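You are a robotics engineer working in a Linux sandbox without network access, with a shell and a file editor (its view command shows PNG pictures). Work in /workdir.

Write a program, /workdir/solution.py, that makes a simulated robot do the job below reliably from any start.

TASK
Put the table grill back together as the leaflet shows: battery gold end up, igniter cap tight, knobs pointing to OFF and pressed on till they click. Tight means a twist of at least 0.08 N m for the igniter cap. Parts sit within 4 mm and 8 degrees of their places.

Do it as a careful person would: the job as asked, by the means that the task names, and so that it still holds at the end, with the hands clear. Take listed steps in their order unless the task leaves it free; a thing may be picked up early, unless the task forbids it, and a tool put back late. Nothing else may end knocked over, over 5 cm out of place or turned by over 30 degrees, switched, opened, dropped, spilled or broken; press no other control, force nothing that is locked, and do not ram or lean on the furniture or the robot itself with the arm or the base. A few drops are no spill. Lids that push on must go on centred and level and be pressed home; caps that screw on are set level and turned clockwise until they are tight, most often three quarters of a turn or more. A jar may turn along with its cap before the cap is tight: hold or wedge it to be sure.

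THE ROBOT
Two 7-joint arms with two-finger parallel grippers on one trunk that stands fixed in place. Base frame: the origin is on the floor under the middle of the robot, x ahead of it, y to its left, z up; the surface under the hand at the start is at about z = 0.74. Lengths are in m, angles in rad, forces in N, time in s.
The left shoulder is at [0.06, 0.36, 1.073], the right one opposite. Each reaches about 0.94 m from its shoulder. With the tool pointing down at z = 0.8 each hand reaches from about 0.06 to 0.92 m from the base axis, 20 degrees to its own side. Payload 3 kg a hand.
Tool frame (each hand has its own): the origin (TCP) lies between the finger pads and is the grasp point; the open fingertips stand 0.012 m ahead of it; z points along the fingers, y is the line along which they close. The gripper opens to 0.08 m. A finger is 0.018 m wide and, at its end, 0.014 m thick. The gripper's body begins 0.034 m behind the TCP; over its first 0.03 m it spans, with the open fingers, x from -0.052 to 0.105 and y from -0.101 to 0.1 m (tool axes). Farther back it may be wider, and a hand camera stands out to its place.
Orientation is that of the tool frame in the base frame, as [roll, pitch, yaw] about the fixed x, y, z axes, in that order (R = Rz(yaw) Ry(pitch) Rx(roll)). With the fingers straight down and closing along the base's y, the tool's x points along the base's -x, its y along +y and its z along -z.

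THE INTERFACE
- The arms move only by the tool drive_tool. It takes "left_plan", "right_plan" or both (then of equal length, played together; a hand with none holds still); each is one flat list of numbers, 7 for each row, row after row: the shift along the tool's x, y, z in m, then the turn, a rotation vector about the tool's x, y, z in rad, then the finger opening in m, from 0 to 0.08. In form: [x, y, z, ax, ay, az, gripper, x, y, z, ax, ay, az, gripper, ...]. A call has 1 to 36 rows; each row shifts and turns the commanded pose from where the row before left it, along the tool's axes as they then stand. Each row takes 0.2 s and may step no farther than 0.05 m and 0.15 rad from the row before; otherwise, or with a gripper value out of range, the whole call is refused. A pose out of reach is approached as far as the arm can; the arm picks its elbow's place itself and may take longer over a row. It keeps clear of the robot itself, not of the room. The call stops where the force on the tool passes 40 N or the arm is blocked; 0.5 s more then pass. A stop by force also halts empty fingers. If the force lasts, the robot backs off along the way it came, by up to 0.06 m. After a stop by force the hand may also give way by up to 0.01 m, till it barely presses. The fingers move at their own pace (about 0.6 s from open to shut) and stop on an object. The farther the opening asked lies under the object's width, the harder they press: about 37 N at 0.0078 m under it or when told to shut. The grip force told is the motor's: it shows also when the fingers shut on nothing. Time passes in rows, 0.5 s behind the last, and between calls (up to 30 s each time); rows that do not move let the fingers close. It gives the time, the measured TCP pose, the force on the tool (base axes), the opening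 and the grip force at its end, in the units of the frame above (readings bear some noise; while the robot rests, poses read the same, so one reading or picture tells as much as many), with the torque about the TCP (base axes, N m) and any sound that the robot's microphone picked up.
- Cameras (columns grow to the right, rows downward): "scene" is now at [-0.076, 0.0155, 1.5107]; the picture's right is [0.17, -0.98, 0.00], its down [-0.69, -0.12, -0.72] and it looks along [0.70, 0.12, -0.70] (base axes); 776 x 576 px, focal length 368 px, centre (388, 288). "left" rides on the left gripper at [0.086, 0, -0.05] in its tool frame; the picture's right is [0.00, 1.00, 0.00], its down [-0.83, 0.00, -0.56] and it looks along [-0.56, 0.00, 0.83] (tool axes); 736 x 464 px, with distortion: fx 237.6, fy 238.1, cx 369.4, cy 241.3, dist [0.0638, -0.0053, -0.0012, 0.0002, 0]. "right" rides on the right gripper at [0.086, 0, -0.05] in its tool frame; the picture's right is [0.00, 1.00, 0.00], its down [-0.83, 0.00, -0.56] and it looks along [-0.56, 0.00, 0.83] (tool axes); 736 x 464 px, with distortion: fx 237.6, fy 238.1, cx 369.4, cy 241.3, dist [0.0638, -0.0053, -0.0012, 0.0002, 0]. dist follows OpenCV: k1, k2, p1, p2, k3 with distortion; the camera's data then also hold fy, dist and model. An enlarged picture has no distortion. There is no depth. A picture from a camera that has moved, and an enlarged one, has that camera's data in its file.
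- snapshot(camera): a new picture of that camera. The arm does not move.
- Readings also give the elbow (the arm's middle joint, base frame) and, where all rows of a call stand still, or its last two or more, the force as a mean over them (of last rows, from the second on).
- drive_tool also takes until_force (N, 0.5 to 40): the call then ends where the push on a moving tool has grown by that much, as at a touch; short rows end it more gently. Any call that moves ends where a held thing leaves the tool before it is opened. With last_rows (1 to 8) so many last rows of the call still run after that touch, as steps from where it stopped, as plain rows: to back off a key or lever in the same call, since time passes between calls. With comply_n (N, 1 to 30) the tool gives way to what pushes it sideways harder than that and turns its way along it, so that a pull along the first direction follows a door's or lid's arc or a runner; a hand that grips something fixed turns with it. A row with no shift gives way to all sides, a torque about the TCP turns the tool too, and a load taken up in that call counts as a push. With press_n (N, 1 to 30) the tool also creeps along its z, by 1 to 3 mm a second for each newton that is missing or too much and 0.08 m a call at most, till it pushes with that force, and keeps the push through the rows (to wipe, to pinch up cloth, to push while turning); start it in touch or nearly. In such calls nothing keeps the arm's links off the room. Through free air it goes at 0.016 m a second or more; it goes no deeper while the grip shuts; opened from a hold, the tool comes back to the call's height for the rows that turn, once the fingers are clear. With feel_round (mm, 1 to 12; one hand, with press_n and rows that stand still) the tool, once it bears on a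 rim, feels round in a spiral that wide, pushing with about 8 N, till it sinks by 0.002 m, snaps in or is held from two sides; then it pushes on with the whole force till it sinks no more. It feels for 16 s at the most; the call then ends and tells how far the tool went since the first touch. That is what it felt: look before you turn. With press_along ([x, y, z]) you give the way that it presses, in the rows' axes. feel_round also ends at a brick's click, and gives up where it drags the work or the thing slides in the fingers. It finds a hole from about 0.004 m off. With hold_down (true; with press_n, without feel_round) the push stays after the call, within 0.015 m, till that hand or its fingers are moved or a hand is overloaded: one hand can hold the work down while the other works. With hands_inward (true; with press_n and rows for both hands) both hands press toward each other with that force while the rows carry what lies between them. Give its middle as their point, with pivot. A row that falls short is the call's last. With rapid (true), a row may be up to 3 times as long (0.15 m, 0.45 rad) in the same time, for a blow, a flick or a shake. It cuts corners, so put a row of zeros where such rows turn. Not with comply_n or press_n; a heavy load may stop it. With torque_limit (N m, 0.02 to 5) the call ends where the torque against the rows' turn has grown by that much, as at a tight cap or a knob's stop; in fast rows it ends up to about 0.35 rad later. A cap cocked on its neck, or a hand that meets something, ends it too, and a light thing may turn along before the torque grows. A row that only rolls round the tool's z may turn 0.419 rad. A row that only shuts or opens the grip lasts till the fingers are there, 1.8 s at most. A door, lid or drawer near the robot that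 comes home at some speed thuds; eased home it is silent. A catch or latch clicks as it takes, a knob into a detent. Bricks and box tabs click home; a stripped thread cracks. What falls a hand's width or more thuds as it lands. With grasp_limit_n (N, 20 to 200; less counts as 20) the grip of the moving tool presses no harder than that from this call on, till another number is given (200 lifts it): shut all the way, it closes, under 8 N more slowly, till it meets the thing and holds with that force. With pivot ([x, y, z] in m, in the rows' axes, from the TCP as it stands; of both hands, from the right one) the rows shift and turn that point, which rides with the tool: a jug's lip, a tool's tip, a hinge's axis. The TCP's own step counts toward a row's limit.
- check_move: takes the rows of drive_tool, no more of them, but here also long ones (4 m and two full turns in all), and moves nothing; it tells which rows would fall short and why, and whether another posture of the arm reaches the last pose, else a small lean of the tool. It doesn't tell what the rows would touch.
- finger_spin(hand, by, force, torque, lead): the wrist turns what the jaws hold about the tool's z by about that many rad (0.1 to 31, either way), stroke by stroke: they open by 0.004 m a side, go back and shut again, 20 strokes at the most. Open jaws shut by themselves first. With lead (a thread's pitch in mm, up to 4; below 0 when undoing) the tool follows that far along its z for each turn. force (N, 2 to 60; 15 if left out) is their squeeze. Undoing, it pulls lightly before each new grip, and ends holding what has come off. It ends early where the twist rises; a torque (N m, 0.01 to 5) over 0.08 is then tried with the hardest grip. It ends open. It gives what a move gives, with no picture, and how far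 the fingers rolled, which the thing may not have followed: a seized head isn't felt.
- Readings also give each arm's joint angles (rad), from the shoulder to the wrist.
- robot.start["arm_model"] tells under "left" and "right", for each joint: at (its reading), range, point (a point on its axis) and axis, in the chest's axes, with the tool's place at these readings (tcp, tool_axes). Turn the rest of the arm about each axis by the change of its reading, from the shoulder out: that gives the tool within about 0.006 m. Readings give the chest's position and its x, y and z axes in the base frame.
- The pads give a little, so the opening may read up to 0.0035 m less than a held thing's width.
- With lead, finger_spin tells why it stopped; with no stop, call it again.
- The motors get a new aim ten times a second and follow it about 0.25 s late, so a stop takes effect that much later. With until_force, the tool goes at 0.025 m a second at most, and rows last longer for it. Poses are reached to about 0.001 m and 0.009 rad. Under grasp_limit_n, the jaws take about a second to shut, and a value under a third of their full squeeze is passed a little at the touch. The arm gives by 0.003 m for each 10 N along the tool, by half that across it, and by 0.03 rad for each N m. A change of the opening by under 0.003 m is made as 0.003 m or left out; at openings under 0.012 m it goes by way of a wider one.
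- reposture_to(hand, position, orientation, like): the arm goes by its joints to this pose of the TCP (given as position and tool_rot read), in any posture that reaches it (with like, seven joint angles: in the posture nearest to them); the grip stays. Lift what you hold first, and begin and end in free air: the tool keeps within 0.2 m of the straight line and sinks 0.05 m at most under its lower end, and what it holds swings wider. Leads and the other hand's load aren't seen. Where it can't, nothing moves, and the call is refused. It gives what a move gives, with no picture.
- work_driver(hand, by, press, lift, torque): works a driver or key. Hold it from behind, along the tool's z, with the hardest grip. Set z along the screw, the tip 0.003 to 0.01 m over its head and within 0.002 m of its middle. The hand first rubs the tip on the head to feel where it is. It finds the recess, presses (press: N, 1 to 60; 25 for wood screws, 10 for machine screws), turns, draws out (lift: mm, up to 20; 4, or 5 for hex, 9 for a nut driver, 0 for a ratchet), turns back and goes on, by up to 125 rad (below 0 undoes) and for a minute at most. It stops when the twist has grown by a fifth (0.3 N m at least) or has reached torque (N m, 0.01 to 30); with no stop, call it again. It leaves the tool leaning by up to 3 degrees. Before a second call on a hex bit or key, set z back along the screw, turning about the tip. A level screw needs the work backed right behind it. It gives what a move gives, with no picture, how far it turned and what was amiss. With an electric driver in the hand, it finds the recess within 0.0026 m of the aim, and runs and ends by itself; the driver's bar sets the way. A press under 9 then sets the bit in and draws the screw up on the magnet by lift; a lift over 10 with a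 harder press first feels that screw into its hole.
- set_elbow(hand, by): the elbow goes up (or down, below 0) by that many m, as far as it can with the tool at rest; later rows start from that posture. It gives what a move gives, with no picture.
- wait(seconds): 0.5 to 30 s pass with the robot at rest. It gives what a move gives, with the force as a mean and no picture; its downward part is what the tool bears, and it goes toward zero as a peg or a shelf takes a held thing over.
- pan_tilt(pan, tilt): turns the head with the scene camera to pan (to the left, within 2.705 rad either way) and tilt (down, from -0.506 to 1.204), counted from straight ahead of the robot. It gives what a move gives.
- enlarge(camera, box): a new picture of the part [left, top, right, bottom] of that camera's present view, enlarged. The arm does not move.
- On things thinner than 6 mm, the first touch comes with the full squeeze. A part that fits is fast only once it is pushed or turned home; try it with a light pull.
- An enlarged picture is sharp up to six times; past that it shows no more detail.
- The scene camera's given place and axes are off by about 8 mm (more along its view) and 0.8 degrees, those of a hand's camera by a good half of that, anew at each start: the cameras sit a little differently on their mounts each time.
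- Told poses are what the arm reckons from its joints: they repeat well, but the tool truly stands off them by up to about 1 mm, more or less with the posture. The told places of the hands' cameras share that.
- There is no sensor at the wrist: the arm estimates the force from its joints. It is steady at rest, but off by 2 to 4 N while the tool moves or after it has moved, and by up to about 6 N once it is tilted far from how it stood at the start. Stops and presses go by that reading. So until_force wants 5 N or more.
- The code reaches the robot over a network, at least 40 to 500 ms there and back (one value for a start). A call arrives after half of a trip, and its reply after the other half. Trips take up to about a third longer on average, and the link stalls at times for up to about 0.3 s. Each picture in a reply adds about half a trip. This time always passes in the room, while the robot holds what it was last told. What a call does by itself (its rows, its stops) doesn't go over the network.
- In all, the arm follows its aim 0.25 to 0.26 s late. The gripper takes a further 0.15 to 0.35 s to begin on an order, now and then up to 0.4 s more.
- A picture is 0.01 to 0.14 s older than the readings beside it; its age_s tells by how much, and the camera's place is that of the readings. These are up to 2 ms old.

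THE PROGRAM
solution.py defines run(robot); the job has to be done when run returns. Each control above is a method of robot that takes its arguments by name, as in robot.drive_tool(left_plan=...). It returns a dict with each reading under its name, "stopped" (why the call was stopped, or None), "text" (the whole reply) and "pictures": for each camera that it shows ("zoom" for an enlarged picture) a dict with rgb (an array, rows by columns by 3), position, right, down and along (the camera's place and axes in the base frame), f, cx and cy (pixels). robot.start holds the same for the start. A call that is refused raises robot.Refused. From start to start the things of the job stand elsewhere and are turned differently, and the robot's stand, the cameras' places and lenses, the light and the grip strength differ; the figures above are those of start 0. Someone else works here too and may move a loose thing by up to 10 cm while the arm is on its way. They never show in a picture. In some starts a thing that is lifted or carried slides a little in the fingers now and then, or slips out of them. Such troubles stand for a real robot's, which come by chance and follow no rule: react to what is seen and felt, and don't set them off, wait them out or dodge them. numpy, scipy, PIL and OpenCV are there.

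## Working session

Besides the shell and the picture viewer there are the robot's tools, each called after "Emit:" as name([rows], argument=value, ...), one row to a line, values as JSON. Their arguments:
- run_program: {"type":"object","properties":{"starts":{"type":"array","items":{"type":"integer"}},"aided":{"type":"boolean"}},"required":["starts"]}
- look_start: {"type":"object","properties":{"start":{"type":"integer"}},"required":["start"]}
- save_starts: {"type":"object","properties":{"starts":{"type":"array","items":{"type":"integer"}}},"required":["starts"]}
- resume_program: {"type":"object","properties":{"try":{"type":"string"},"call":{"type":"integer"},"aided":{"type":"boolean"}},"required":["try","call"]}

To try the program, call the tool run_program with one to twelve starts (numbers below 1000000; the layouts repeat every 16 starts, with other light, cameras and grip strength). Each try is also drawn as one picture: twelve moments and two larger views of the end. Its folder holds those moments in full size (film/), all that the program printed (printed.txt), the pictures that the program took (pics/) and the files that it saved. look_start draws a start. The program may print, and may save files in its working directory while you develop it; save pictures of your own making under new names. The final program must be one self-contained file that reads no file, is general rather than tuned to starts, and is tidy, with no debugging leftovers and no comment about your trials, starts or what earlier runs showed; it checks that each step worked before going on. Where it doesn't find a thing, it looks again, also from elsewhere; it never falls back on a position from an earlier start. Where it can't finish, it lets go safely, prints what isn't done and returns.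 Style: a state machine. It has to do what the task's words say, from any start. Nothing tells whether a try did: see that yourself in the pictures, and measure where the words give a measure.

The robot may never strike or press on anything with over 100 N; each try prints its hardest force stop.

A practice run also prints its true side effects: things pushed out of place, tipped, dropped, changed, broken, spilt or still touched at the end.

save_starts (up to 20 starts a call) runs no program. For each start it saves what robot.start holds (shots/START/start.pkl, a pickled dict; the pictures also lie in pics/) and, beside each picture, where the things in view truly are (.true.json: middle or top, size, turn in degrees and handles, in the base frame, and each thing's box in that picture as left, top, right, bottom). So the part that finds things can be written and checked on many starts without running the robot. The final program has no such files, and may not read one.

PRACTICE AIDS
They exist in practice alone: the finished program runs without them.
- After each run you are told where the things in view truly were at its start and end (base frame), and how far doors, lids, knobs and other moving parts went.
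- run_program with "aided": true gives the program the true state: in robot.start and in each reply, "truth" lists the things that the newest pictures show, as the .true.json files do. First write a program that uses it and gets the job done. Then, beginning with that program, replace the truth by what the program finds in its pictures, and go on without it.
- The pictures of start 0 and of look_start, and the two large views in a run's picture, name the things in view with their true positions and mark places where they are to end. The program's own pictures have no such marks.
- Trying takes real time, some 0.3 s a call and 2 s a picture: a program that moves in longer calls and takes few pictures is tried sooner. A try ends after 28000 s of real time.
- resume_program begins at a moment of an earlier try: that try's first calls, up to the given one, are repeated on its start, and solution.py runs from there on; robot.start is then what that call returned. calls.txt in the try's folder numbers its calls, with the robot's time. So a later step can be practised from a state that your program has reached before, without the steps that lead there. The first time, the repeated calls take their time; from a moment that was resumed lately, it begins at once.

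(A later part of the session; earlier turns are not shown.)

View /workdir/pics/t.png

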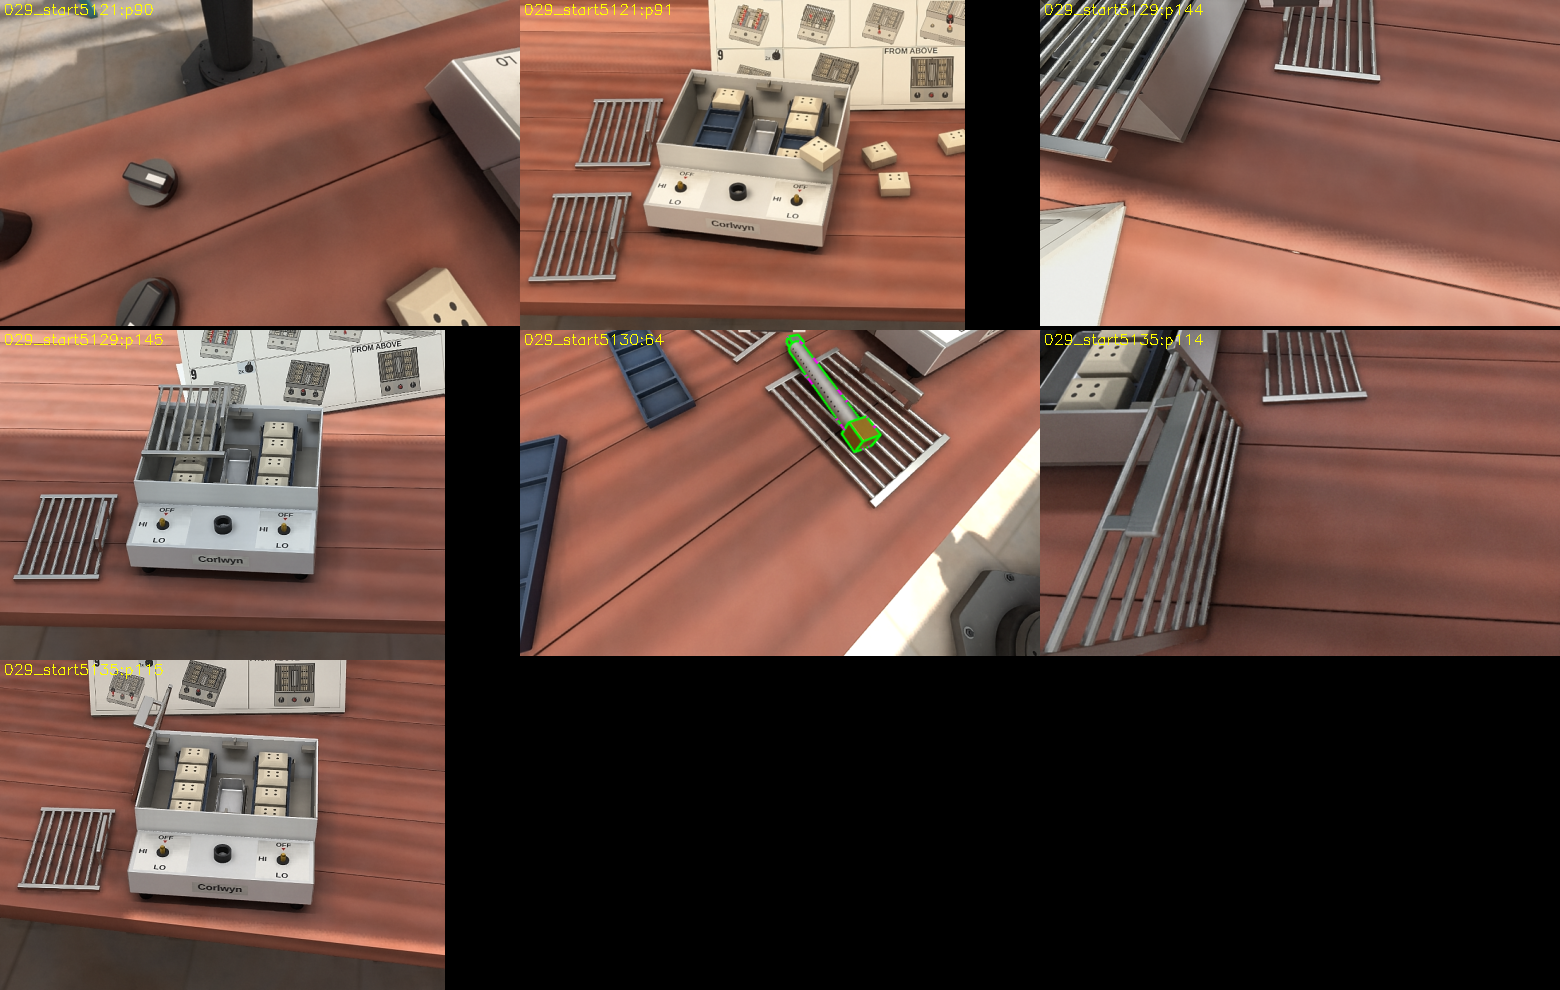

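```bash
cd /workdir && ls && wc -l src/*.py && cat src/40_planner.py
```

```text
data
dev
pics
runs
shots
solution.py
src
start0
   230 src/10_geometry.py
   104 src/20_shapes.py
   161 src/25_kinds.py
   208 src/30_vision.py
   200 src/35_finder.py
   435 src/40_planner.py
   160 src/50_robot.py
   595 src/60_job.py
  2093 total


# ---------------------------------------------------------------- reach and room

SIDES = {"left": 1, "right": -1}
UPPER_ARM, FOREARM, FOREARM_CRANK = 0.327, 0.393, 0.212
FULL_REACH = 0.712  # from the shoulder to the wrist, just short of a straight arm
STEEPEST = 0.55  # the cosine of the most that the fingers lean
HAND_EYE = (0.086, 0, -0.05)  # where the camera rides, in the tool's axes
MARGINS = (2, 4, 7, 12, 25)  # mm of room to the side
CRAMPED = np.array([2.5, 1.0, 0.4, 0.1, 0.0])  # what it costs to have no more than that
ELBOW_ROOM = 0.2  # what lies this near to a part may be in its way
OVER_GRILL = TABLE_Z + 0.105  # clear of it, wherever someone may have pushed it
FARTHEST = 0.885  # from a shoulder to a seat, on the level
DETOUR = 3.0  # what it costs to lay a part down on the way


def shoulder(hand):
    return np.array([0.06, 0.36 * SIDES[hand], 1.073])


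def wrist(hand, tools):
    along = tools[:, :3, 2]
    line = tools[:, :3, 3] - 0.207 * along - shoulder(hand)
    return shoulder(hand) + line - 0.088 * unit(line - along * (line * along).sum(1, keepdims=True))


def stretch(hand, tools):
    return np.linalg.norm(wrist(hand, tools) - shoulder(hand), axis=1)


def headings(hand, tools):
    """Which way the arm points, and how far the hand is turned against it, within the last joint's range."""
    line = tools[:, :3, 3] - shoulder(hand)
    bearing = np.arctan2(line[:, 1], line[:, 0]) - SIDES[hand] * math.pi / 4
    return bearing, wrap(np.arctan2(-tools[:, 0, 1], tools[:, 1, 1]) - bearing)


def wrist_bend(hand, tools):
    """The sine of the angle by which the fingers point below the line of the forearm, with the elbow up."""
    line, length, along = wrist(hand, tools) - shoulder(hand), stretch(hand, tools), tools[:, :3, 2]
    fold = np.arccos(np.minimum((length ** 2 + FOREARM ** 2 - UPPER_ARM ** 2) / (2 * FOREARM * length), 1))
    slope = np.arcsin(line[:, 2] / length) - fold - FOREARM_CRANK
    return (along * unit(line * [1, 1, 0])).sum(1) * np.sin(slope) - along[:, 2] * np.cos(slope)


def reach_cost(hand, tools):
    """How awkward each pose, and the way straight up from it, is for the arm; infinite where it cannot get."""
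    length = np.maximum(stretch(hand, tools), stretch(hand, frame([0, 0, 0.07]) @ tools))
    turn, bend = np.abs(headings(hand, tools)[1]), wrist_bend(hand, tools)
    cost = (np.maximum(length - 0.67, 0) / 0.04) ** 2 + 0.05 * turn + 3 * np.maximum(turn - 2.4, 0)
    cost += 6 * np.maximum(0.1 - bend, 0)
    return np.where((length < FULL_REACH) & (turn < 2.74) & (bend > -0.33), cost, np.inf)


class Relief:
    """How high things stand at each millimetre of the table, widened by each of the MARGINS."""

    CORNER, SIZE = np.array([0.3, -0.8]), np.array([1000, 1800])

    def __init__(self, things):
        heights = np.full(self.SIZE.prod(), TABLE_Z, np.float32)
        for thing in things:
            points, normals, _ = thing.kind.shape.surface(2 * MM)
            points = apply(thing.pose, points[normals @ thing.pose[2, :3] > 0.02])
            np.maximum.at(heights, self.cells(points), np.float32(points[:, 2]))
        layers = [heights.reshape(self.SIZE)]
        for more in np.diff((0,) + MARGINS):
            layers.append(cv2.dilate(layers[-1], np.uint8(np.hypot(*np.ogrid[-more:more + 1, -more:more + 1])
                                                          < more + 0.3)))
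        self.heights = cv2.merge(layers[1:]).reshape(-1, len(MARGINS))

    def cells(self, points):
        x, y = (np.clip((points[..., k] - self.CORNER[k]) / MM, 0, self.SIZE[k] - 1).astype(int) for k in (0, 1))
        return x * self.SIZE[1] + y

    def overlap(self, points):
        """How far each set of points would have to rise to be clear, for each margin."""
        return (self.heights[self.cells(points)] - np.float32(points[..., 2:])).max(-2)

    def rise(self, hull, poses):
        """The same for a body at poses that differ only by shifts and by turns about the vertical."""
        points = hull[0][hull[1] @ poses[0, 2, :3] < -0.02]
        return self.overlap(points @ poses[:, :3, :3].transpose(0, 2, 1) + poses[:, None, :3, 3])

    def hand_rise(self, hand, tools, opening):
        under = np.vstack([circle(radius, -75, count=24) for radius in (20, 45, 70, 95, 120)]) * MM
        return np.maximum(self.rise(hand_hull(round(opening / MM)), tools),
                          self.overlap(wrist(hand, tools)[:, None] + under)[:, 3:4])


def route(hand, start, end, opening, relief, load=None):
    """Poses that lead up, across and down, clear of everything. load is a held shape and its pose in the tool."""
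    def numbers(pose):
        _, roll, lean = Rotation.from_matrix(pose[:3, :3] @ FINGERS_DOWN).as_euler("ZXY")
        return np.r_[pose[:3, 3], sum(headings(hand, pose[None]))[0], roll, -lean]

    a, b = numbers(start), numbers(end)
    count = 2 + int(max(np.linalg.norm((b - a)[:3]) / 0.04, np.abs(b - a)[3:].sum() / 0.14))
    for _ in range(3):
        rows = np.linspace(a, b, count)
        if abs(b[3] - a[3]) > 1 and np.abs(rows[:, 5]).max() > 0.6:  # swinging round at a lean would flip the wrist
            rows[:, 5] *= 1 - np.sin(np.linspace(0, math.pi, count))
        tools = np.array([tool_pose(row[:3], *row[3:]) for row in rows])
        inward = unit((shoulder(hand) - wrist(hand, tools)) * [1, 1, 0])
        tools[:, :3, 3] += inward * np.maximum(stretch(hand, tools) - FULL_REACH, 0)[:, None]
        cruise = OVER_GRILL + 0.02
        for tool in tools[:, None]:
            rise = relief.hand_rise(hand, tool, opening)[0, -1]
            if load:
                rise = max(rise, relief.rise(load[0].surface(6 * MM), tool @ load[1])[0, -1])
            cruise = max(cruise, tool[0, 2, 3] + rise + 0.018)
        if cruise < min(a[2], b[2]) + 2 * MM:
            break
        a[2], b[2] = max(a[2], cruise), max(b[2], cruise)
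    return [tools[0], *tools, tools[-1], end]


def vantage(relief, point, eyes, favourite):
    """A hand and its pose for a steep look at a point, from another side than the eyes have seen it; or None."""
    height, options = max(point[2] + 0.1, TABLE_Z + 0.17), []
    for heading, lean, slant, more in itertools.product(np.arange(24) * 15 * DEG, (0, 0.2, 0.4), (0.2, 0.4), (0, 0.05)):
        tool = tool_pose([0, 0, height + more], heading, lean=lean)
        eye, ahead = apply(tool, HAND_EYE), np.array([math.cos(heading), math.sin(heading), 0])
        tool = shifted(tool, *(point - eye - ahead * (eye - point)[2] * math.tan(lean + slant))[:2])
        cost = 2 * lean + slant + 20 * more + sum(3 * max(unit((point - old)[:2]) @ ahead[:2], 0) for old in eyes)
        options += [(cost + reach_cost(hand, tool[None])[0] + (hand != favourite), hand, tool) for hand in SIDES]
    for cost, hand, tool in sorted(options, key=lambda option: option[0]):
        if np.isfinite(cost) and relief.hand_rise(hand, tool[None], 0.04)[0, -1] < -0.02:
            return hand, tool
    return None


# ---------------------------------------------------------------- choosing hands and grips

@dataclass
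class Stand:
    """A way for a hand to hold a part that lies at a pose, raised as far as the hand needs."""
    cost: float
    pose: np.ndarray
    rise: float = 0.0
    seat: Seat = None  # if the part is fitted there
    raked: Thing = None  # if the part is a grate that draws this thing along from there,
    pull: np.ndarray = None  # by so much
    turned: Thing = None  # what a tumbled part becomes when it is let go there


@dataclass
class Move:
    thing: Thing
    hand: str
    grip: Grip
    pick: Stand
    place: Stand

    @property
    def cost(self):
        return self.grip.cost + self.pick.cost + self.place.cost


def without(things, *left_out):
    return [thing for thing in things if thing not in left_out]


def on_table(thing):
    return corners_of(thing)[:, 2].min() < TABLE_Z + 0.015


def propped(thing):
    return thing.pose[2, 3] > TABLE_Z + 5 * MM or tilt_of(thing.pose) > 0.03


def overlies(thing, things):
    """Whether a part reaches across one of some things, so that it must lie on it."""
    points = apply(thing.pose, thing.kind.shape.surface(6 * MM)[0])
    return any(((apply(inv(other.pose), points) - other.kind.shape.middle) ** 2
                < ((other.kind.shape.high - other.kind.shape.low) / 2) ** 2)[:, :2].all(1).mean() > 0.05
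               for other in without(things, thing) if other.kind.shape.high[2] < 0.035)


def movable(thing):
    return bool(thing.kind.grips) and thing.kind is not BATTERY and on_table(thing) and thing.tries < 3


def release_opening(grip):
    return max(grip.width + (4 if grip.width > 45 * MM else 6) * MM, 13 * MM)


def rate(relief, hand, grip, poses, opening, drop=0.0):
    """The cost of holding a part at each of the poses, and how far over it the hand has to stop."""
    tools = poses @ grip.pose
    cost, rise = reach_cost(hand, tools), np.zeros(len(poses))
    near = np.flatnonzero(np.isfinite(cost))
    if len(near):
        rises = np.maximum(relief.hand_rise(hand, tools[near], opening), 0)
        costs = np.where(rises <= drop, CRAMPED + rises / (12 * MM), np.inf)
        cost[near] += costs.min(1)
        rise[near] = rises[np.arange(len(near)), costs.argmin(1)]
    return cost, rise


def easiest(relief, choice, poses):
    """For each of the poses, the least cost of taking a part from there by a choice of grips."""
    return np.min([grip.cost + rate(relief, hand, grip, poses, grip.opening)[0]
                   for hand, grip in itertools.product(SIDES, choice)], axis=0)


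def stands(relief, kind, pose, choice, drop=0.0, seat=None):
    """The best Stand for each hand and grip (of a choice) that can take a part from a pose, or put it in a seat there."""
    poses, found = np.array(kind.likes(pose)), {}
    for hand, grip in itertools.product(SIDES, choice):
        if pose[2, :3] @ grip.pose[:3, 2] < (-0.999 if seat and kind is CAP else -STEEPEST):
            cost, rise = rate(relief, hand, grip, poses, release_opening(grip) if seat else grip.opening, drop)
            best = cost.argmin()
            if np.isfinite(cost[best]):
                found[hand, grip] = Stand(cost[best], poses[best], rise[best], seat)
    return found


def spare_depth(thing):
    """By how much the fingers may stay short of their proper depth on a part that lies on or in something."""
    return min(thing.kind.drop, 6 * MM) * propped(thing)


def cheapest(options):
    return min((stand.cost + grip.cost for (_, grip), stand in options.items()), default=np.inf)


def shortlist(options):
    """The cheapest few of each family of grips."""
    families = {}
    for hand, grip in sorted(options, key=lambda key: key[1].cost + options[key].cost):
        family = hand, *np.rint(grip.pose[:3, 1]), round(2 * grip.pose[2, 0])
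        families.setdefault(family, (hand, grip))
    return list(families.values())[:6]


@functools.cache
def sole(kind, spacing):
    """Points all over the oblong that a part takes up on the table."""
    low, high = kind.shape.low / MM, kind.shape.high / MM
    return box(low[0], high[0], low[1], high[1], 1, 2).surface(spacing)


def free_poses(relief, outline, kind, border=0.02):
    """Poses on the table with room all round, and not too near its edge."""
    yaws = np.arange(24 // min(kind.turns, 2)) * math.pi / 12
    low, high = np.maximum(outline.min(0), Relief.CORNER), np.minimum(outline.max(0), [0.95, 1.0])
    places = [place for place in itertools.product(*map(np.arange, low, high, (0.015, 0.02)))
              if within(outline, place) > border + 0.5 * kind.shape.high[:2].max()]
    poses = np.tile([frame([0, 0, TABLE_Z], yaw) for yaw in yaws], (len(places), 1, 1))
    poses[:, :2, 3] = np.repeat(places, len(yaws), axis=0)
    return poses[relief.rise(sole(kind, 20 * MM), poses)[:, 3] < 0]


def relay_move(relief, outline, thing, picks, places, shunned=()):
    """A move to a spot on the table from which the part can be taken as the places need. Returns it and its cost."""
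    if not picks or not places:
        return None, np.inf
    kind, both = thing.kind, (picks, places)
    poses = free_poses(relief, outline, kind)
    for spot in shunned:
        poses = poses[np.linalg.norm((poses - spot)[:, :3, 3], axis=1) > 1.2 * ELBOW_ROOM]
    flips = [frame(yaw=yaw) for yaw in (0, math.pi)[:kind.turns]]
    keys = [list(itertools.product(shortlist(options), flips)) for options in both]

    def costs(how):
        return [np.array([options[hand, grip].cost + grip.cost + how(hand, grip, poses @ flip)
                          for (hand, grip), flip in some]) for options, some in zip(both, keys)]

    rough = sum(cost.min(0) for cost in costs(lambda hand, grip, poses: reach_cost(hand, poses @ grip.pose)))
    rough += np.linalg.norm(poses[:, :3, 3] - thing.pose[:3, 3], axis=1)
    order = np.argsort(rough)[:np.isfinite(rough).sum()]
    candidates, best = poses, (None, np.inf)
    for batch in np.array_split(order, len(order) // 200 + 1):
        if not len(batch) or rough[batch[0]] > best[1] - 0.5:
            break
        poses = candidates[batch]
        down, up = costs(lambda hand, grip, poses: rate(relief, hand, grip, poses, grip.opening)[0])
        total = down.min(0) + up.min(0) + np.linalg.norm(poses[:, :3, 3] - thing.pose[:3, 3], axis=1)
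        spot_number = total.argmin()
        if total[spot_number] < best[1]:
            key, flip = keys[0][down[:, spot_number].argmin()]
            best = Move(thing, *key, picks[key], Stand(0.0, poses[spot_number] @ flip)), total[spot_number]
    return best


def ways_out(relief, outline, thing):
    """Straight tracks along the table to where a part can be gripped, the best for each bearing, with their costs."""
    kind, lengths, found = thing.kind, np.arange(18) * 0.012, []
    easy = sorted(kind.grips, key=lambda grip: grip.cost)[:16]
    for bearing in np.arange(36) * 10 * DEG:
        poses = np.array([shifted(thing.pose, length * math.cos(bearing), length * math.sin(bearing))
                          for length in lengths])
        clear = relief.rise(sole(kind, 5 * MM), poses) < 0
        free = [number == 0 or clear[number, min(number // 2, 2)] and within(outline, pose[:3, 3]) > 0.06
                for number, pose in enumerate(poses)]
        poses = poses[:(free + [False]).index(False)]
        after = np.min([easiest(relief, easy, poses @ flip) for flip in kind.likes(np.eye(4))], axis=0)
        costs = after[1:] + after[:-1] + 3 * lengths[1:len(poses)]
        if np.isfinite(costs).any():
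            found.append((costs.min(), poses[:costs.argmin() + 2]))
    return sorted(found, key=lambda way: way[0])


def touches(relief, thing):
    """The best ways, as hands and grips, to set shut fingertips into a part, or both their pads onto its top."""
    found = []
    for hand, top in itertools.product(SIDES, thing.kind.tops):
        recessed = (top[2] + 2) * MM < thing.kind.shape.high[2]
        top, costs = apply(thing.pose, np.array(top) * MM), {}
        bearing = math.atan2(*(top - shoulder(hand))[1::-1])
        for roll, lean, spin in itertools.product(range(-36, 37, 12), range(0, 37, 6), range(0, 360, 15)):
            tilt = math.hypot(roll, lean)
            tool = tool_pose(top, bearing, roll * DEG, lean * DEG) @ frame([0, 0, -TIP - 0.2 * tilt * MM], spin * DEG)
            if recessed or abs(tool[2, 1]) < 0.18:
                touch = Grip(inv(thing.pose) @ tool, 0.0, 0.0, tilt / 10)
                costs[touch] = touch.cost + rate(relief, hand, touch, thing.pose[None], 0)[0][0]
        found += [(hand, touch) for touch in sorted(costs, key=costs.get)[:40] if np.isfinite(costs[touch])]
    return found


def slide_move(relief, thing, ways):
    """A slide along one of the ways, under the shut fingertips."""
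    moves = []
    for (cost, track), (hand, touch) in itertools.product(ways[:8], touches(relief, thing)):
        lever, ahead = touch.pose[:3, 3] * [1, 1, 0], unit(apply(inv(track[0]), track[-1, :3, 3]))
        swerve = (1.2 * np.linalg.norm(lever) - lever @ ahead) / 0.02
        moves.append(Move(thing, hand, touch, Stand(rate(relief, hand, touch, track, 0)[0].max(), track[0]),
                          Stand(cost + swerve, track[-1])))
    return min((move for move in moves if np.isfinite(move.cost)), key=lambda move: move.cost, default=None)


def strokes(thing, cost, track, slope):
    """Strokes along a track for a grate that slopes down to its end +x, which dips in behind the part."""
    pull, points = (track[-1] - track[0])[:3, 3], corners_of(thing) - [*thing.pose[:2, 3], TABLE_Z]
    back, height = -unit(pull), min(13 * MM, 0.55 * points[:, 2].max())
    behind = (points @ back + np.maximum((points[:, 2] - height - 3 * MM) / math.tan(slope), 7 * MM)).max() + 7 * MM
    edge = frame([*thing.pose[:2, 3] + behind * back[:2], TABLE_Z + height], math.atan2(back[1], back[0]), slope)
    return [Stand(cost + abs(aside) / 70, edge @ frame([-GRATE_SHAPE.high[0], aside * MM, 0]),
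                  raked=thing, pull=pull - 0.01 * back) for aside in range(-28, 29, 7)]


def rake_stands(relief, thing, ways):
    """The best stroke for each hand and grip with which a grate can draw a part along one of the ways."""
    found, shares = {}, np.linspace(0, 1, 6)
    for slope in (20 * DEG, 27 * DEG, 34 * DEG):
        plans = [stroke for cost, track in ways for stroke in strokes(thing, cost, track, slope)]
        poses = np.array([[shifted(plan.pose, *share * plan.pull) for share in shares] for plan in plans])
        room = np.array([np.where(relief.rise(GRATE_SHAPE.surface(6 * MM), path).max(0) < 0, CRAMPED, np.inf).min()
                         + plan.cost for plan, path in zip(plans, poses)])
        clear = np.flatnonzero(np.isfinite(room))
        for hand, grip in itertools.product(SIDES, RAKE_GRIPS if len(clear) else ()):
            flip = frame(yaw=math.pi * (grip.pose[0, 2] < 0))
            costs = rate(relief, hand, grip, poses[clear].reshape(-1, 4, 4) @ flip, grip.width)[0]
            costs = room[clear] + costs.reshape(len(clear), -1).max(1)
            if costs.min() < (found[hand, grip].cost if (hand, grip) in found else np.inf):
                plan = plans[clear[costs.argmin()]]
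                found[hand, grip] = replace(plan, cost=costs.min(), pose=plan.pose @ flip)
    return found


def tipping_grips(kind):
    """The grips by which a tumbled part can be turned, on a bare table."""
    return [grip for grip in kind.grips
            if all(tool[2, 2] < -STEEPEST and apply(tool, hand_hull(round(grip.opening / MM))[0])[:, 2].min() > 0
                   for tool in (grip.pose, kind.tipping @ grip.pose))]


def turning_stands(relief, outline, thing):
    """For each hand and grip, the best spot to set a tumbled part down, turned onto its next side."""
    kind, found = thing.kind, {}
    spots = np.random.default_rng(0).permutation(free_poses(relief, outline, kind.then, 0.07))[:600]
    onward = tipping_grips(kind.then) if kind.then.then else sorted(kind.then.grips, key=lambda grip: grip.cost)[:4]
    after = easiest(relief, onward, spots) + 2 * np.linalg.norm((spots - thing.pose)[:, :3, 3], axis=1)
    for hand, grip in itertools.product(SIDES, tipping_grips(kind)):
        costs = after + rate(relief, hand, grip, spots @ kind.tipping, grip.opening)[0]
        if np.isfinite(costs).any():
            spot = spots[costs.argmin()]
            found[hand, grip] = Stand(costs.min(), spot @ kind.tipping, turned=Thing(kind.then, spot))
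    return found


def make_room(things, kept, spots, outline):
    """A move that takes the part nearest to some spots (poses) away from them. The kept parts stay."""
    def nearness(other):
        return min(np.linalg.norm((other.pose - spot)[:3, 3]) for spot in spots)

    for other in sorted(filter(movable, without(things, *kept)), key=nearness):
        if nearness(other) < ELBOW_ROOM:
            relief = Relief(without(things, other))
            picks = stands(relief, other.kind, other.pose, other.kind.grips)
            if move := relay_move(relief, outline, other, picks, picks, spots)[0]:
                return move
    return None


def bring(things, loose, outline, places):
    """A move that takes one of some loose parts, all alike, to its place, or else makes that possible."""
    if not loose or not places:
        return None
    kind, reliefs = loose[0].kind, {thing: Relief(without(things, thing)) for thing in loose}
    choice = list(dict.fromkeys(kind.grips + [grip for _, grip in places]))
    picks = {thing: stands(reliefs[thing], kind, thing.pose, choice, spare_depth(thing))
             or stands(reliefs[thing], kind, thing.pose, kind.makeshifts, spare_depth(thing)) for thing in loose}
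    direct = min((Move(thing, *key, pick, places[key]) for thing in loose for key, pick in picks[thing].items()
                  if key in places), key=lambda move: move.cost, default=None)
    if direct and direct.cost < cheapest(places) + DETOUR:
        return direct
    at_hand = sorted(filter(picks.get, loose), key=lambda thing: cheapest(picks[thing]))
    for thing in at_hand:
        relay, cost = relay_move(reliefs[thing], outline, thing, picks[thing], places)
        if direct or relay:
            return direct if direct and direct.cost < cost + DETOUR / 2 else relay
    for thing in at_hand:
        wish = relay_move(Relief(without(things, *filter(movable, things))), outline, thing, picks[thing], places)[0]
        if move := wish and make_room(things, [thing], [wish.place.pose], outline):
            return move
    for thing in sorted(filter(on_table, without(loose, *at_hand)), key=lambda thing: thing.pose[0, 3]):
        ways = ways_out(reliefs[thing], outline, thing)
        rakes = [other for other in things if other.kind is GRATE and kind is not GRATE and on_table(other)]
        if move := ways and (slide_move(reliefs[thing], thing, ways)
                             or bring(things, rakes, outline, rake_stands(reliefs[thing], thing, ways))):
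            return move
    return None


def next_move(things, loose, outline, goals):
    """A move that brings a loose part nearer to the hardest of the seats (goals maps them to poses), or rights it."""
    kind, relief = loose[0].kind, Relief(without(things, *loose))
    options = [stands(relief, kind, goal, kind.grips, kind.drop, seat) for seat, goal in goals.items()]
    places = (turning_stands(relief, outline, *loose) if kind.then else
              max(filter(None, options), key=cheapest, default=None))
    return places and (bring(things, loose, outline, places)
                       or make_room(things, loose, [thing.pose for thing in loose], outline))
```

```bash
cd /workdir && cat src/60_job.py | sed -n 1,420p
```

```text
# ---------------------------------------------------------------- what is known of the table

WORKTOP = [[x, y, z] for x, z in ((0.5, TABLE_Z), (1.15, 1.05)) for y in (-0.6, 0.85)]
UNITS = np.array([0.5 * MM] * 3 + [0.002] * 3)


class Bench:
    """The grill, its seats, and all things as they were last seen."""

    def __init__(self):
        self.grill, self.seats = Thing(GRILL, np.eye(4)), leaflet_seats()
        self.things, self.outline = [self.grill], None
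        self.lost = []  # things that were not where they should have been

    def fitted(self):
        return [self.grill] + [seat.thing for seat in self.seats if seat.thing]

    def loose(self):
        return [thing for thing in self.things if thing not in self.fitted()]

    def strays(self):
        """Loose parts that lie in or on the grill."""
        return [thing for thing in self.loose()
                if not on_table(thing) and np.abs((inv(self.grill.pose) @ thing.pose)[:2, 3]).max() < 0.125]

    def missing(self):
        kinds = [GRILL, LEAFLET, HOLDER] + [seat.kind for seat in self.seats]
        for thing in self.things:
            kinds.remove(thing.kind.part)
        return kinds

    def goal(self, seat, near=None):
        """A seat's pose; of those that are as good, the one nearest to a given pose."""
        base = seat.within.thing if seat.within else self.grill
        pose = (base.pose if base else self.goal(seat.within)) @ seat.pose
        return pose if near is None else min(seat.kind.likes(pose), key=lambda like: apart(like, near)[1])

    def out_of_reach(self):
        """By how much the farthest empty seat lies too far from both shoulders."""
        return max(min(math.dist(self.goal(seat)[:2, 3], shoulder(hand)[:2]) for hand in SIDES)
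                   for seat in self.seats if not seat.thing) - FARTHEST

    def forget(self, thing):
        self.things, self.lost = without(self.things, thing), [thing] + self.lost

    def last_places(self):
        """Where parts such as the missing ones were lost."""
        return [thing.pose[:2, 3] for thing in self.lost if thing.kind.part in self.missing()][:2]

    def haunts(self):
        """Where to look for the missing parts: where they were lost, then all over the table."""
        last = self.last_places()
        grid = [place for place in itertools.product((0.6, 0.77, 0.94), np.arange(-0.7, 1, 0.18))
                if within(self.outline, place) > -0.02 and math.dist(place, self.grill.pose[:2, 3]) > 0.08]
        return last + sorted(grid, key=lambda place: math.dist(place, last[0]) if last else 0)

    def candidates(self, kind):
        """Groups of loose things of which one has to be moved next, the most pressing group first."""
        parts = [thing for thing in self.loose() if thing.kind.part is kind]
        tumbled_ones = [[thing] for lying in TUMBLED for thing in parts if thing.kind is lying]
        return list(filter(None, [self.strays()[:1]] if self.strays() else
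                           [[thing for thing in parts if thing.kind is kind], *tumbled_ones]))

    def match(self, views, thing, spans, slack=np.zeros(6), pivot=None, guess=None):
        guess = thing.pose if guess is None else guess
        return fit(views, thing.kind.shape, guess, spans, slack, bodies(without(self.things, thing)), pivot)

    def follow(self, view, thing, shift, turn, least=0.6, anchor=False):
        """Finds a thing that can only have slid and turned on what it rests on. Returns whether it was found.

        An anchor tells where the hand truly is: a part tells its height, the grill all of its place.
        """
        turn *= thing.kind.turns <= 4
        askew = 0.1 * (thing in self.loose() and (propped(thing) or overlies(thing, self.loose())))
        pose, support = self.match([view], thing, [shift, shift, 0.012 if askew else 0.003 * anchor, 0, 0, turn],
                                   [0, 0, MM + 0.05 * askew, askew, askew, 0])
        if support < least or hole_vote(view, thing.kind, pose, bodies(without(self.things, thing))) < -0.6:
            return False
        error = (thing.pose - pose)[:3, 3] * (1 if anchor and thing is self.grill else np.array([0, 0, not askew]))
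        if anchor:
            view.hand.correct(view, error)
        change = shifted(pose, *error) @ inv(thing.pose)
        for rider in self.fitted() if thing is self.grill else [thing]:
            rider.pose = change @ rider.pose
        return True

    def refresh(self, view, things):
        """Corrects the poses of those of the things that a close view shows."""
        for thing in things:
            if thing.kind is not LEAFLET and view.inside(view.project(corners_of(thing))).all():
                self.follow(view, thing, 0.009, 0.08)

    def anchor(self, view):
        """Finds the grill in a hand's view. Returns whether it is still about where it was."""
        return any(self.follow(view, self.grill, shift, 3 * shift, least, anchor=True)
                   for shift, least in ((0.004, 0.62), (0.012, 0.5)))

    def locate(self, views, thing, near):
        """Finds a part that lies in the grill near a pose, perhaps askew. Returns the share of its edges found."""
        turns, slack = thing.kind.turns <= 4, [0, 0, 0, 0.04, 0.04, 0]
        fits = [self.match(views, thing, [0.004, 0.004, MM, 0, 0, 0.1 * turns], np.multiply(slack, 0.3), guess=near)]
        for shift, tilt, turn in ((0.008, 0, 0.15), (0.012, 0.3, 0.3)):
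            if likeliest(fits)[1] < 0.85:
                fits.append(self.match(views, thing, [shift] * 3 + [tilt, tilt, turn * turns], slack, guess=near))
        thing.pose, support = likeliest(fits)
        return support

    def is_home(self, thing, seat):
        goal, shape = self.goal(seat, thing.pose), thing.kind.shape
        aside = np.linalg.norm((apply(thing.pose, shape.middle) - apply(goal, shape.middle))[:2])
        proud = np.abs(corners_of(thing) - apply(goal, shape.corners))[:, 2].max()
        turned = apart(thing.pose, goal)[1] if thing.kind.turns <= 4 else tilt_of(thing.pose)
        LOG.append(f"aside {aside / MM:.1f} proud {proud / MM:.1f} turned {turned / DEG:.1f}")  #DEV
        return aside < 3.2 * MM and proud < 2.5 * MM and turned < 6 * DEG


def align_mount(hand, grill, pads, sightings):
    """Finds the camera's mount and the grill's pose that explain how the pads and the grill were seen."""
    def poses(values):
        return nudge(values[:6]), grill.pose @ frame(values[6:9], values[9])

    def misses(values):
        (mount, pose), lift = poses(values), frame([0, 0, 0.07])
        return np.concatenate([twist_of(inv(pose @ lift) @ told @ mount @ seen @ lift) / UNITS
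                               for told, seen in sightings] + [(pads[0] @ mount @ pads[1])[:3, 3] / (0.2 * MM)])

    guess = np.r_[twist_of(hand.camera.mount), np.zeros(4)]
    hand.camera.mount, grill.pose = poses(least_squares(misses, guess, loss="soft_l1").x)


# ---------------------------------------------------------------- the job

CAP_TORQUE = 0.2  # N m; tight is 0.08


class Assembly:
    """A state machine: each state does one step, checks it, and returns the next state or raises Trouble."""

    def __init__(self, robot):
        self.link, self.bench = Link(robot), Bench()
        self.scene = Camera(self.link, "scene")
        self.hands = {name: Hand(self.link, name) for name in SIDES}
        self.uncalibrated = [*self.hands.values(), self.scene]
        self.hand = self.hands["left"]  # the one at work
        self.move = self.thing = self.seat = None
        self.held = None  # the pose of the part in the tool's axes
        self.views = []  # of the part since it was let go
        self.unreviewed = []  # seats filled in the present step of the leaflet
        self.haunts, self.searches = [], []  # where a search has still to look, and its last two views
        self.stale = False  # whether the table has to be surveyed again
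        self.patience, self.moves_left, self.bumps = 25, 90, 0
        self.deadline = time.process_time() + 1800

    def run(self):
        state = self.find_grill
        while state:
            try:
                state = state()
            except (Trouble, ValueError, cv2.error) as trouble:
                print(f"{state.__name__}: {trouble}")
                self.patience -= 1
                state = None if state == self.finish else self.recover if self.patience > -4 else self.finish
        undone = [seat.kind.name for seat in self.bench.seats if not seat.thing]
        print(f"Not fitted: {', '.join(undone)}." if undone else "The grill is put together.")

    # ---- states that find the things

    def find_grill(self):
        self.park(*self.hands.values())
        found = spot(self.chart_table(), [GRILL], [], (0.02, 0.015, 0.02))
        if not found:
            raise Trouble("the grill is not in sight")
        self.bench.grill.pose = found[0].pose
        return self.calibrate_hand

    def calibrate_hand(self):
        """Finds how a hand's camera is mounted, from its pads and from several views of the grill."""
        hand, grill, pads, sightings = self.uncalibrated[0], self.bench.grill, None, []
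        if hand is self.scene:
            return self.calibrate_scene
        side, place = SIDES[hand.name], grill.pose[:3, 3] + [-0.07, 0, 0.18]
        line = (place - shoulder(hand.name)) * [1, 1, 0]
        place -= unit(line) * max(np.linalg.norm(line) - 0.76, 0)
        for heading, lean in ((0.7, 0), (-0.2, 0.35), (-1.3, 0)):
            self.go(hand, tool_pose(place, side * heading, lean=lean), 0.02)
            if not pads:
                shape, tool = hand.body
                view = hand.look(apply(tool, shape.points), 0.02)
                seen, support = fit([view], shape, tool, [0.018] * 3 + [0] * 3, [0] * 3 + [0.015] * 3, pivot=tool)
                if support < 0.6:
                    continue
                pads = inv(tool) @ view.told, inv(view.pose) @ seen
                hand.camera.mount = inv(pads[1] @ pads[0])
            view, seen = hand.look(corners_of(grill), 0.02), grill.pose
            for reach in (0.012 if sightings else 0.05, 0.004):
                seen, support = fit([view], GRILL_SHAPE, seen, [reach, reach, 0.008, 0, 0, 0.06],
                                    [0, 0, 0, 0.03, 0.03, 0])
            if support > 0.6:
                sightings.append((view.told, inv(view.pose) @ seen))
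                align_mount(hand, grill, pads, sightings)
        if len(sightings) < 2:
            raise Trouble(f"the {hand.name} camera does not show the fingers and the grill")
        self.uncalibrated.remove(hand)
        return self.calibrate_hand

    def calibrate_scene(self):
        self.park(*self.hands.values())
        view = self.scene.look(corners_of(self.bench.grill), 0.04)
        seen, support = fit([view], GRILL_SHAPE, self.bench.grill.pose, [0.045, 0.045, 0.04, 0, 0, 0.05],
                            [0, 0, 0, 0.02, 0.02, 0])
        if support < 0.65:
            raise Trouble("the scene camera does not show the grill where the hands saw it")
        self.scene.mount = inv(view.told) @ self.bench.grill.pose @ inv(seen) @ view.pose
        self.uncalibrated.remove(self.scene)
        return self.survey

    def survey(self):
        """Finds all things on the table anew, with the arms out of the way."""
        bench, self.stale = self.bench, False
        self.park(*self.hands.values())
        if not bench.follow(self.scene.look(corners_of(bench.grill), 0.1), bench.grill, 0.11, 0.3):
            raise Trouble("the grill is not in sight")
        bench.things = bench.fitted() + [thing for thing in bench.loose() if thing.kind.then or propped(thing)]
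        bench.things += spot(self.chart_table(), [LEAFLET], bench.things, (0.02, 0.02, 0))
        low, high = bench.outline[:, 1].min() + 0.2, bench.outline[:, 1].max() - 0.2
        for y in np.linspace(low, high, math.ceil((high - low) / 0.28) + 1):
            view = self.scene.look([[0.5, y, TABLE_Z], [1.02, y, TABLE_Z + 0.04],
                                    [0.75, y - 0.24, TABLE_Z], [0.75, y + 0.24, TABLE_Z]])
            bench.things += spot(Chart(view, bench.outline), bench.missing(), bench.things)
        self.haunts = bench.haunts()
        return self.search

    def search(self):
        """Looks from close by for parts that are still missing, whichever way up they lie."""
        bench, wanted = self.bench, [kind for kind in self.bench.missing() if kind.grips]
        if self.stale and not self.haunts:
            return self.survey
        if not wanted or not self.haunts:
            self.patience -= 4 * bool(wanted)
            return self.choose
        point = np.array([*self.haunts.pop(0), TABLE_Z])
        if self.look_down_on(point, self.searches):
            view = self.hand.look([point], 0.15)
            self.searches = self.searches[-1:] + [view]
            bench.refresh(view, bench.loose())
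            found = spot(Chart(view, bench.outline), wanted, bench.things, (0.008, 0.008, 0.002))
            bench.things += found
            bench.refresh(view, found)
        return self.search

    # ---- states that move a part

    def choose(self):
        bench = self.bench
        empty = [seat for seat in bench.seats if not seat.thing]
        kind = empty[0].kind if empty else None
        self.moves_left, self.bumps = self.moves_left - 1, 0
        if self.moves_left < 0 or self.patience <= 0 or time.process_time() > self.deadline:
            return self.finish
        if any(seat.kind is not kind for seat in self.unreviewed):
            return self.review
        if not empty:
            return self.finish
        if self.stale:
            return self.survey
        if bench.out_of_reach() > 0:
            return self.pull_grill
        if not bench.candidates(kind):
            raise Trouble(f"no {kind.name} is in sight")
        for loose in bench.candidates(kind):
            goals = {seat: bench.goal(seat) for seat in empty if seat.kind is kind is loose[0].kind}
            if move := next_move(bench.things, loose, bench.outline, goals):
                self.move, self.hand, self.thing, self.seat = move, self.hands[move.hand], move.thing, move.place.seat
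                self.thing.pose, self.thing.tries = move.pick.pose, self.thing.tries + 1
                return self.approach
        self.patience -= 4
        bench.forget(loose[0])
        raise Trouble(f"there is no way to move the {loose[0].kind.name}")

    def pull_grill(self):
        """Draws the grill by the neck of its igniter just far enough for the hands to get at all its seats."""
        bench, grill = self.bench, self.bench.grill
        picks = stands(Relief(bench.things), GRILL, grill.pose, GRILL.makeshifts)
        if not picks:
            raise Trouble("the grill is out of reach")
        name, grip = shortlist(picks)[0]
        hand = self.hand = self.hands[name]
        self.go(hand, shifted(grill.pose @ grip.pose, z=0.065), grip.opening)
        if not bench.anchor(hand.look(corners_of(grill))) or not hand.sink(grill.pose @ grip.pose, 0.02, 0):
            raise Trouble("the grill is no longer where it was")
        hand.set_jaws(0, grasp_limit_n=200)
        hand.move(shifted(hand.pose, *-(1.1 * bench.out_of_reach() + 0.008) * grill.pose[:3, 0]), step=4 * MM)
        hand.set_jaws(grip.opening)
        hand.lift(0.08)
        return self.survey

    def approach(self):
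        """Goes over the part and looks where exactly it and its neighbours lie."""
        bench, hand, thing, move = self.bench, self.hand, self.thing, self.move
        self.go(hand, shifted(thing.pose @ move.grip.pose, z=0.065), move.grip.opening)
        view = hand.look(corners_of(thing), 0.05)
        if not bench.follow(view, thing, 0.016, 0.1, 0.6 if on_table(thing) else 0.4, anchor=True):
            bench.forget(thing)
            raise Trouble(f"the {thing.kind.name} is no longer where it was")
        bench.refresh(view, without(bench.loose(), thing))
        cost, rise = rate(Relief(without(bench.things, thing)), hand.name, move.grip, thing.pose[None],
                          move.grip.opening, spare_depth(thing))
        move.pick = Stand(cost[0], thing.pose, rise[0])
        if np.isinf(move.pick.cost):
            return self.choose
        return self.grasp if move.grip.width else self.slide

    def slide(self):
        """Draws the part along the table under the shut fingertips."""
        hand, thing, move = self.hand, self.thing, self.move
        tool = thing.pose @ move.grip.pose
        hand.sink(tool, 0.025 if thing.kind is CUP else 3 * MM, -2 * MM)
        if hand.pose[2, 3] > tool[2, 3] + 0.025:
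            raise Trouble(f"something is in the way over the {thing.kind.name}")
        hand.press(8)
        start, way = hand.pose, (move.place.pose - thing.pose)[:2, 3]
        for share in np.linspace(0, 1, 2 + int(np.linalg.norm(way) / 0.06))[1:]:
            if (sunk := (start - hand.pose)[2, 3]) < 0.012:  # else the fingertips have slipped off
                hand.move(shifted(start, *share * way, -sunk), step=0.008, **hand.pressing(8))
        thing.pose = shifted(thing.pose, *(hand.pose - start)[:2, 3])
        hand.lift(0.065)
        return self.check_spot

    def grasp(self):
        hand, thing, grip = self.hand, self.thing, self.move.grip
        tool = shifted(thing.pose @ grip.pose, z=self.move.pick.rise)
        if not hand.sink(tool, 0.02, 0):
            raise Trouble(f"something is in the way beside the {thing.kind.name}")
        hand.set_jaws(0, grasp_limit_n=20 if thing.kind is CUP else 200)
        least = 0 if grip in thing.kind.makeshifts else grip.width - 4.5 * MM
        if not hand.holds or not least < hand.width < grip.width + 2.5 * MM:
            hand.set_jaws(grip.opening)
            raise Trouble(f"the {thing.kind.name} is not between the fingers")
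        self.held = inv(tool) @ thing.pose
        if not hand.lift(0.04, 0.01):
            raise Trouble(f"the {thing.kind.name} has not come along")
        return self.carry

    def carry(self):
        """Takes the part over its place and looks how it sits in the fingers."""
        bench, hand, thing, place = self.bench, self.hand, self.thing, self.move.place
        relief, tool = Relief(without(bench.things, thing)), place.pose @ inv(self.held)
        rise = max(relief.hand_rise(hand.name, tool[None], hand.width)[0, 3] + 0.005, thing.kind.entry + 0.025,
                   relief.rise(thing.kind.shape.surface(6 * MM), place.pose[None])[0, 3] + 0.012)
        if place.seat:
            rise = max(rise, OVER_GRILL - place.pose[2, 3])
        if not hand.travel(shifted(tool, z=rise), relief, load=(thing.kind.shape, self.held)) or not hand.holds:
            raise Trouble(f"the {thing.kind.name} has not arrived")
        thing.pose = hand.pose @ self.held
        if self.move.grip in thing.kind.makeshifts:
            return self.lay_down
        view, fits = hand.look(corners_of(thing), 0.03), []
        for slid, shift, turn in ((0, 0.008, 0.15), (0, 0.018, 0.6), (-0.03, 0.015, 0.1), (0.03, 0.015, 0.1)):
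            if not fits or likeliest(fits)[1] < 0.8:
                fits.append(bench.match([view], thing, [shift, 0, shift, 0.03, turn, 0], [0, MM, 0, 0, 0, 0.02],
                                        hand.pose, thing.pose @ frame([slid, 0, 0])))
        pose, support = likeliest(fits)
        if support > (0.6 if thing.kind is GRATE else 0.68):
            thing.pose, self.held = pose, inv(hand.pose) @ pose
            return self.aim if place.seat else self.rake if place.raked else self.lay_down
        if place.seat or place.raked:
            raise Trouble(f"the {thing.kind.name} has slipped in the fingers")
        return self.lay_down

    def rake(self):
        """Dips the grate in behind a part that the fingers cannot get at, draws it out, and takes the grate back."""
        hand, stroke = self.hand, self.move.place
        self.move, self.stale = replace(self.move, place=self.move.pick), True
        if not hand.sink(stroke.pose @ inv(self.held), 0.02, 0):
            raise Trouble(f"something is in the way behind the {stroke.raked.kind.name}")
        start = hand.pose
        hand.move(shifted(start, *stroke.pull), step=5 * MM, until_force=10)
        stroke.raked.pose = shifted(stroke.raked.pose, *(hand.pose - start)[:2, 3])
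        hand.move(shifted(hand.pose, *-6 * MM * unit(stroke.pull)))
        return self.carry

    def lay_down(self):
        """Lays the part on the table, from where it will be taken another way."""
        hand, thing, move = self.hand, self.thing, self.move
        tool = move.place.pose @ inv(self.held)
        hand.sink(tool, 0.02, 0.5 * MM)
        if hand.holds and hand.pose[2, 3] > tool[2, 3] + 11 * MM and self.bumped():
            raise Trouble(f"something is in the way under the {thing.kind.name}")
        self.let_go(move.grip.opening)
        if move.place.turned:
            thing.kind, thing.pose = move.place.turned.kind, move.place.turned.pose
        return self.check_spot

    def aim(self):
        """Looks where exactly the seat is, and whether the hand has room there as it holds the part now."""
        bench, hand, thing, move, seat = self.bench, self.hand, self.thing, self.move, self.seat
        view = hand.look([move.place.pose[:3, 3]], 0.13)
        if not bench.anchor(view):
            raise Trouble("the grill is no longer where it was")
        if seat.within:
            bench.follow(view, seat.within.thing, 0.002, 0.01)
        goal, grip = bench.goal(seat, thing.pose), replace(move.grip, pose=inv(self.held))
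        cost, rise = rate(Relief(without(bench.things, thing)), hand.name, grip, goal[None], release_opening(grip),
                          thing.kind.drop)
        distance, angle = apart(grip.pose, move.grip.pose)
        if np.isinf(cost[0]) and (distance > 3 * MM or angle > 0.04):
            raise Trouble(f"the {thing.kind.name} cannot be put in as it is held now")
        move.place = Stand(cost[0], goal, rise[0] if np.isfinite(cost[0]) else move.place.rise, seat)
        return {CAP: self.set_cap_on, KNOB: self.press_knob_on}.get(thing.kind, self.put_in)

    def put_in(self):
        """Lowers the part until it is in its seat, or so deep in its guides that it will drop in."""
        hand, place, entry = self.hand, self.move.place, self.thing.kind.entry
        tool, rise = place.pose @ inv(self.held), place.rise + 0.5 * MM
        deep_enough = tool[2, 3] + max(rise + 2.5 * MM, entry - 18 * MM)
        hand.sink(tool, max(entry, rise) + 0.008, rise)
        if hand.holds and hand.pose[2, 3] > deep_enough:
            if self.bumps == 0 and self.bumped():
```

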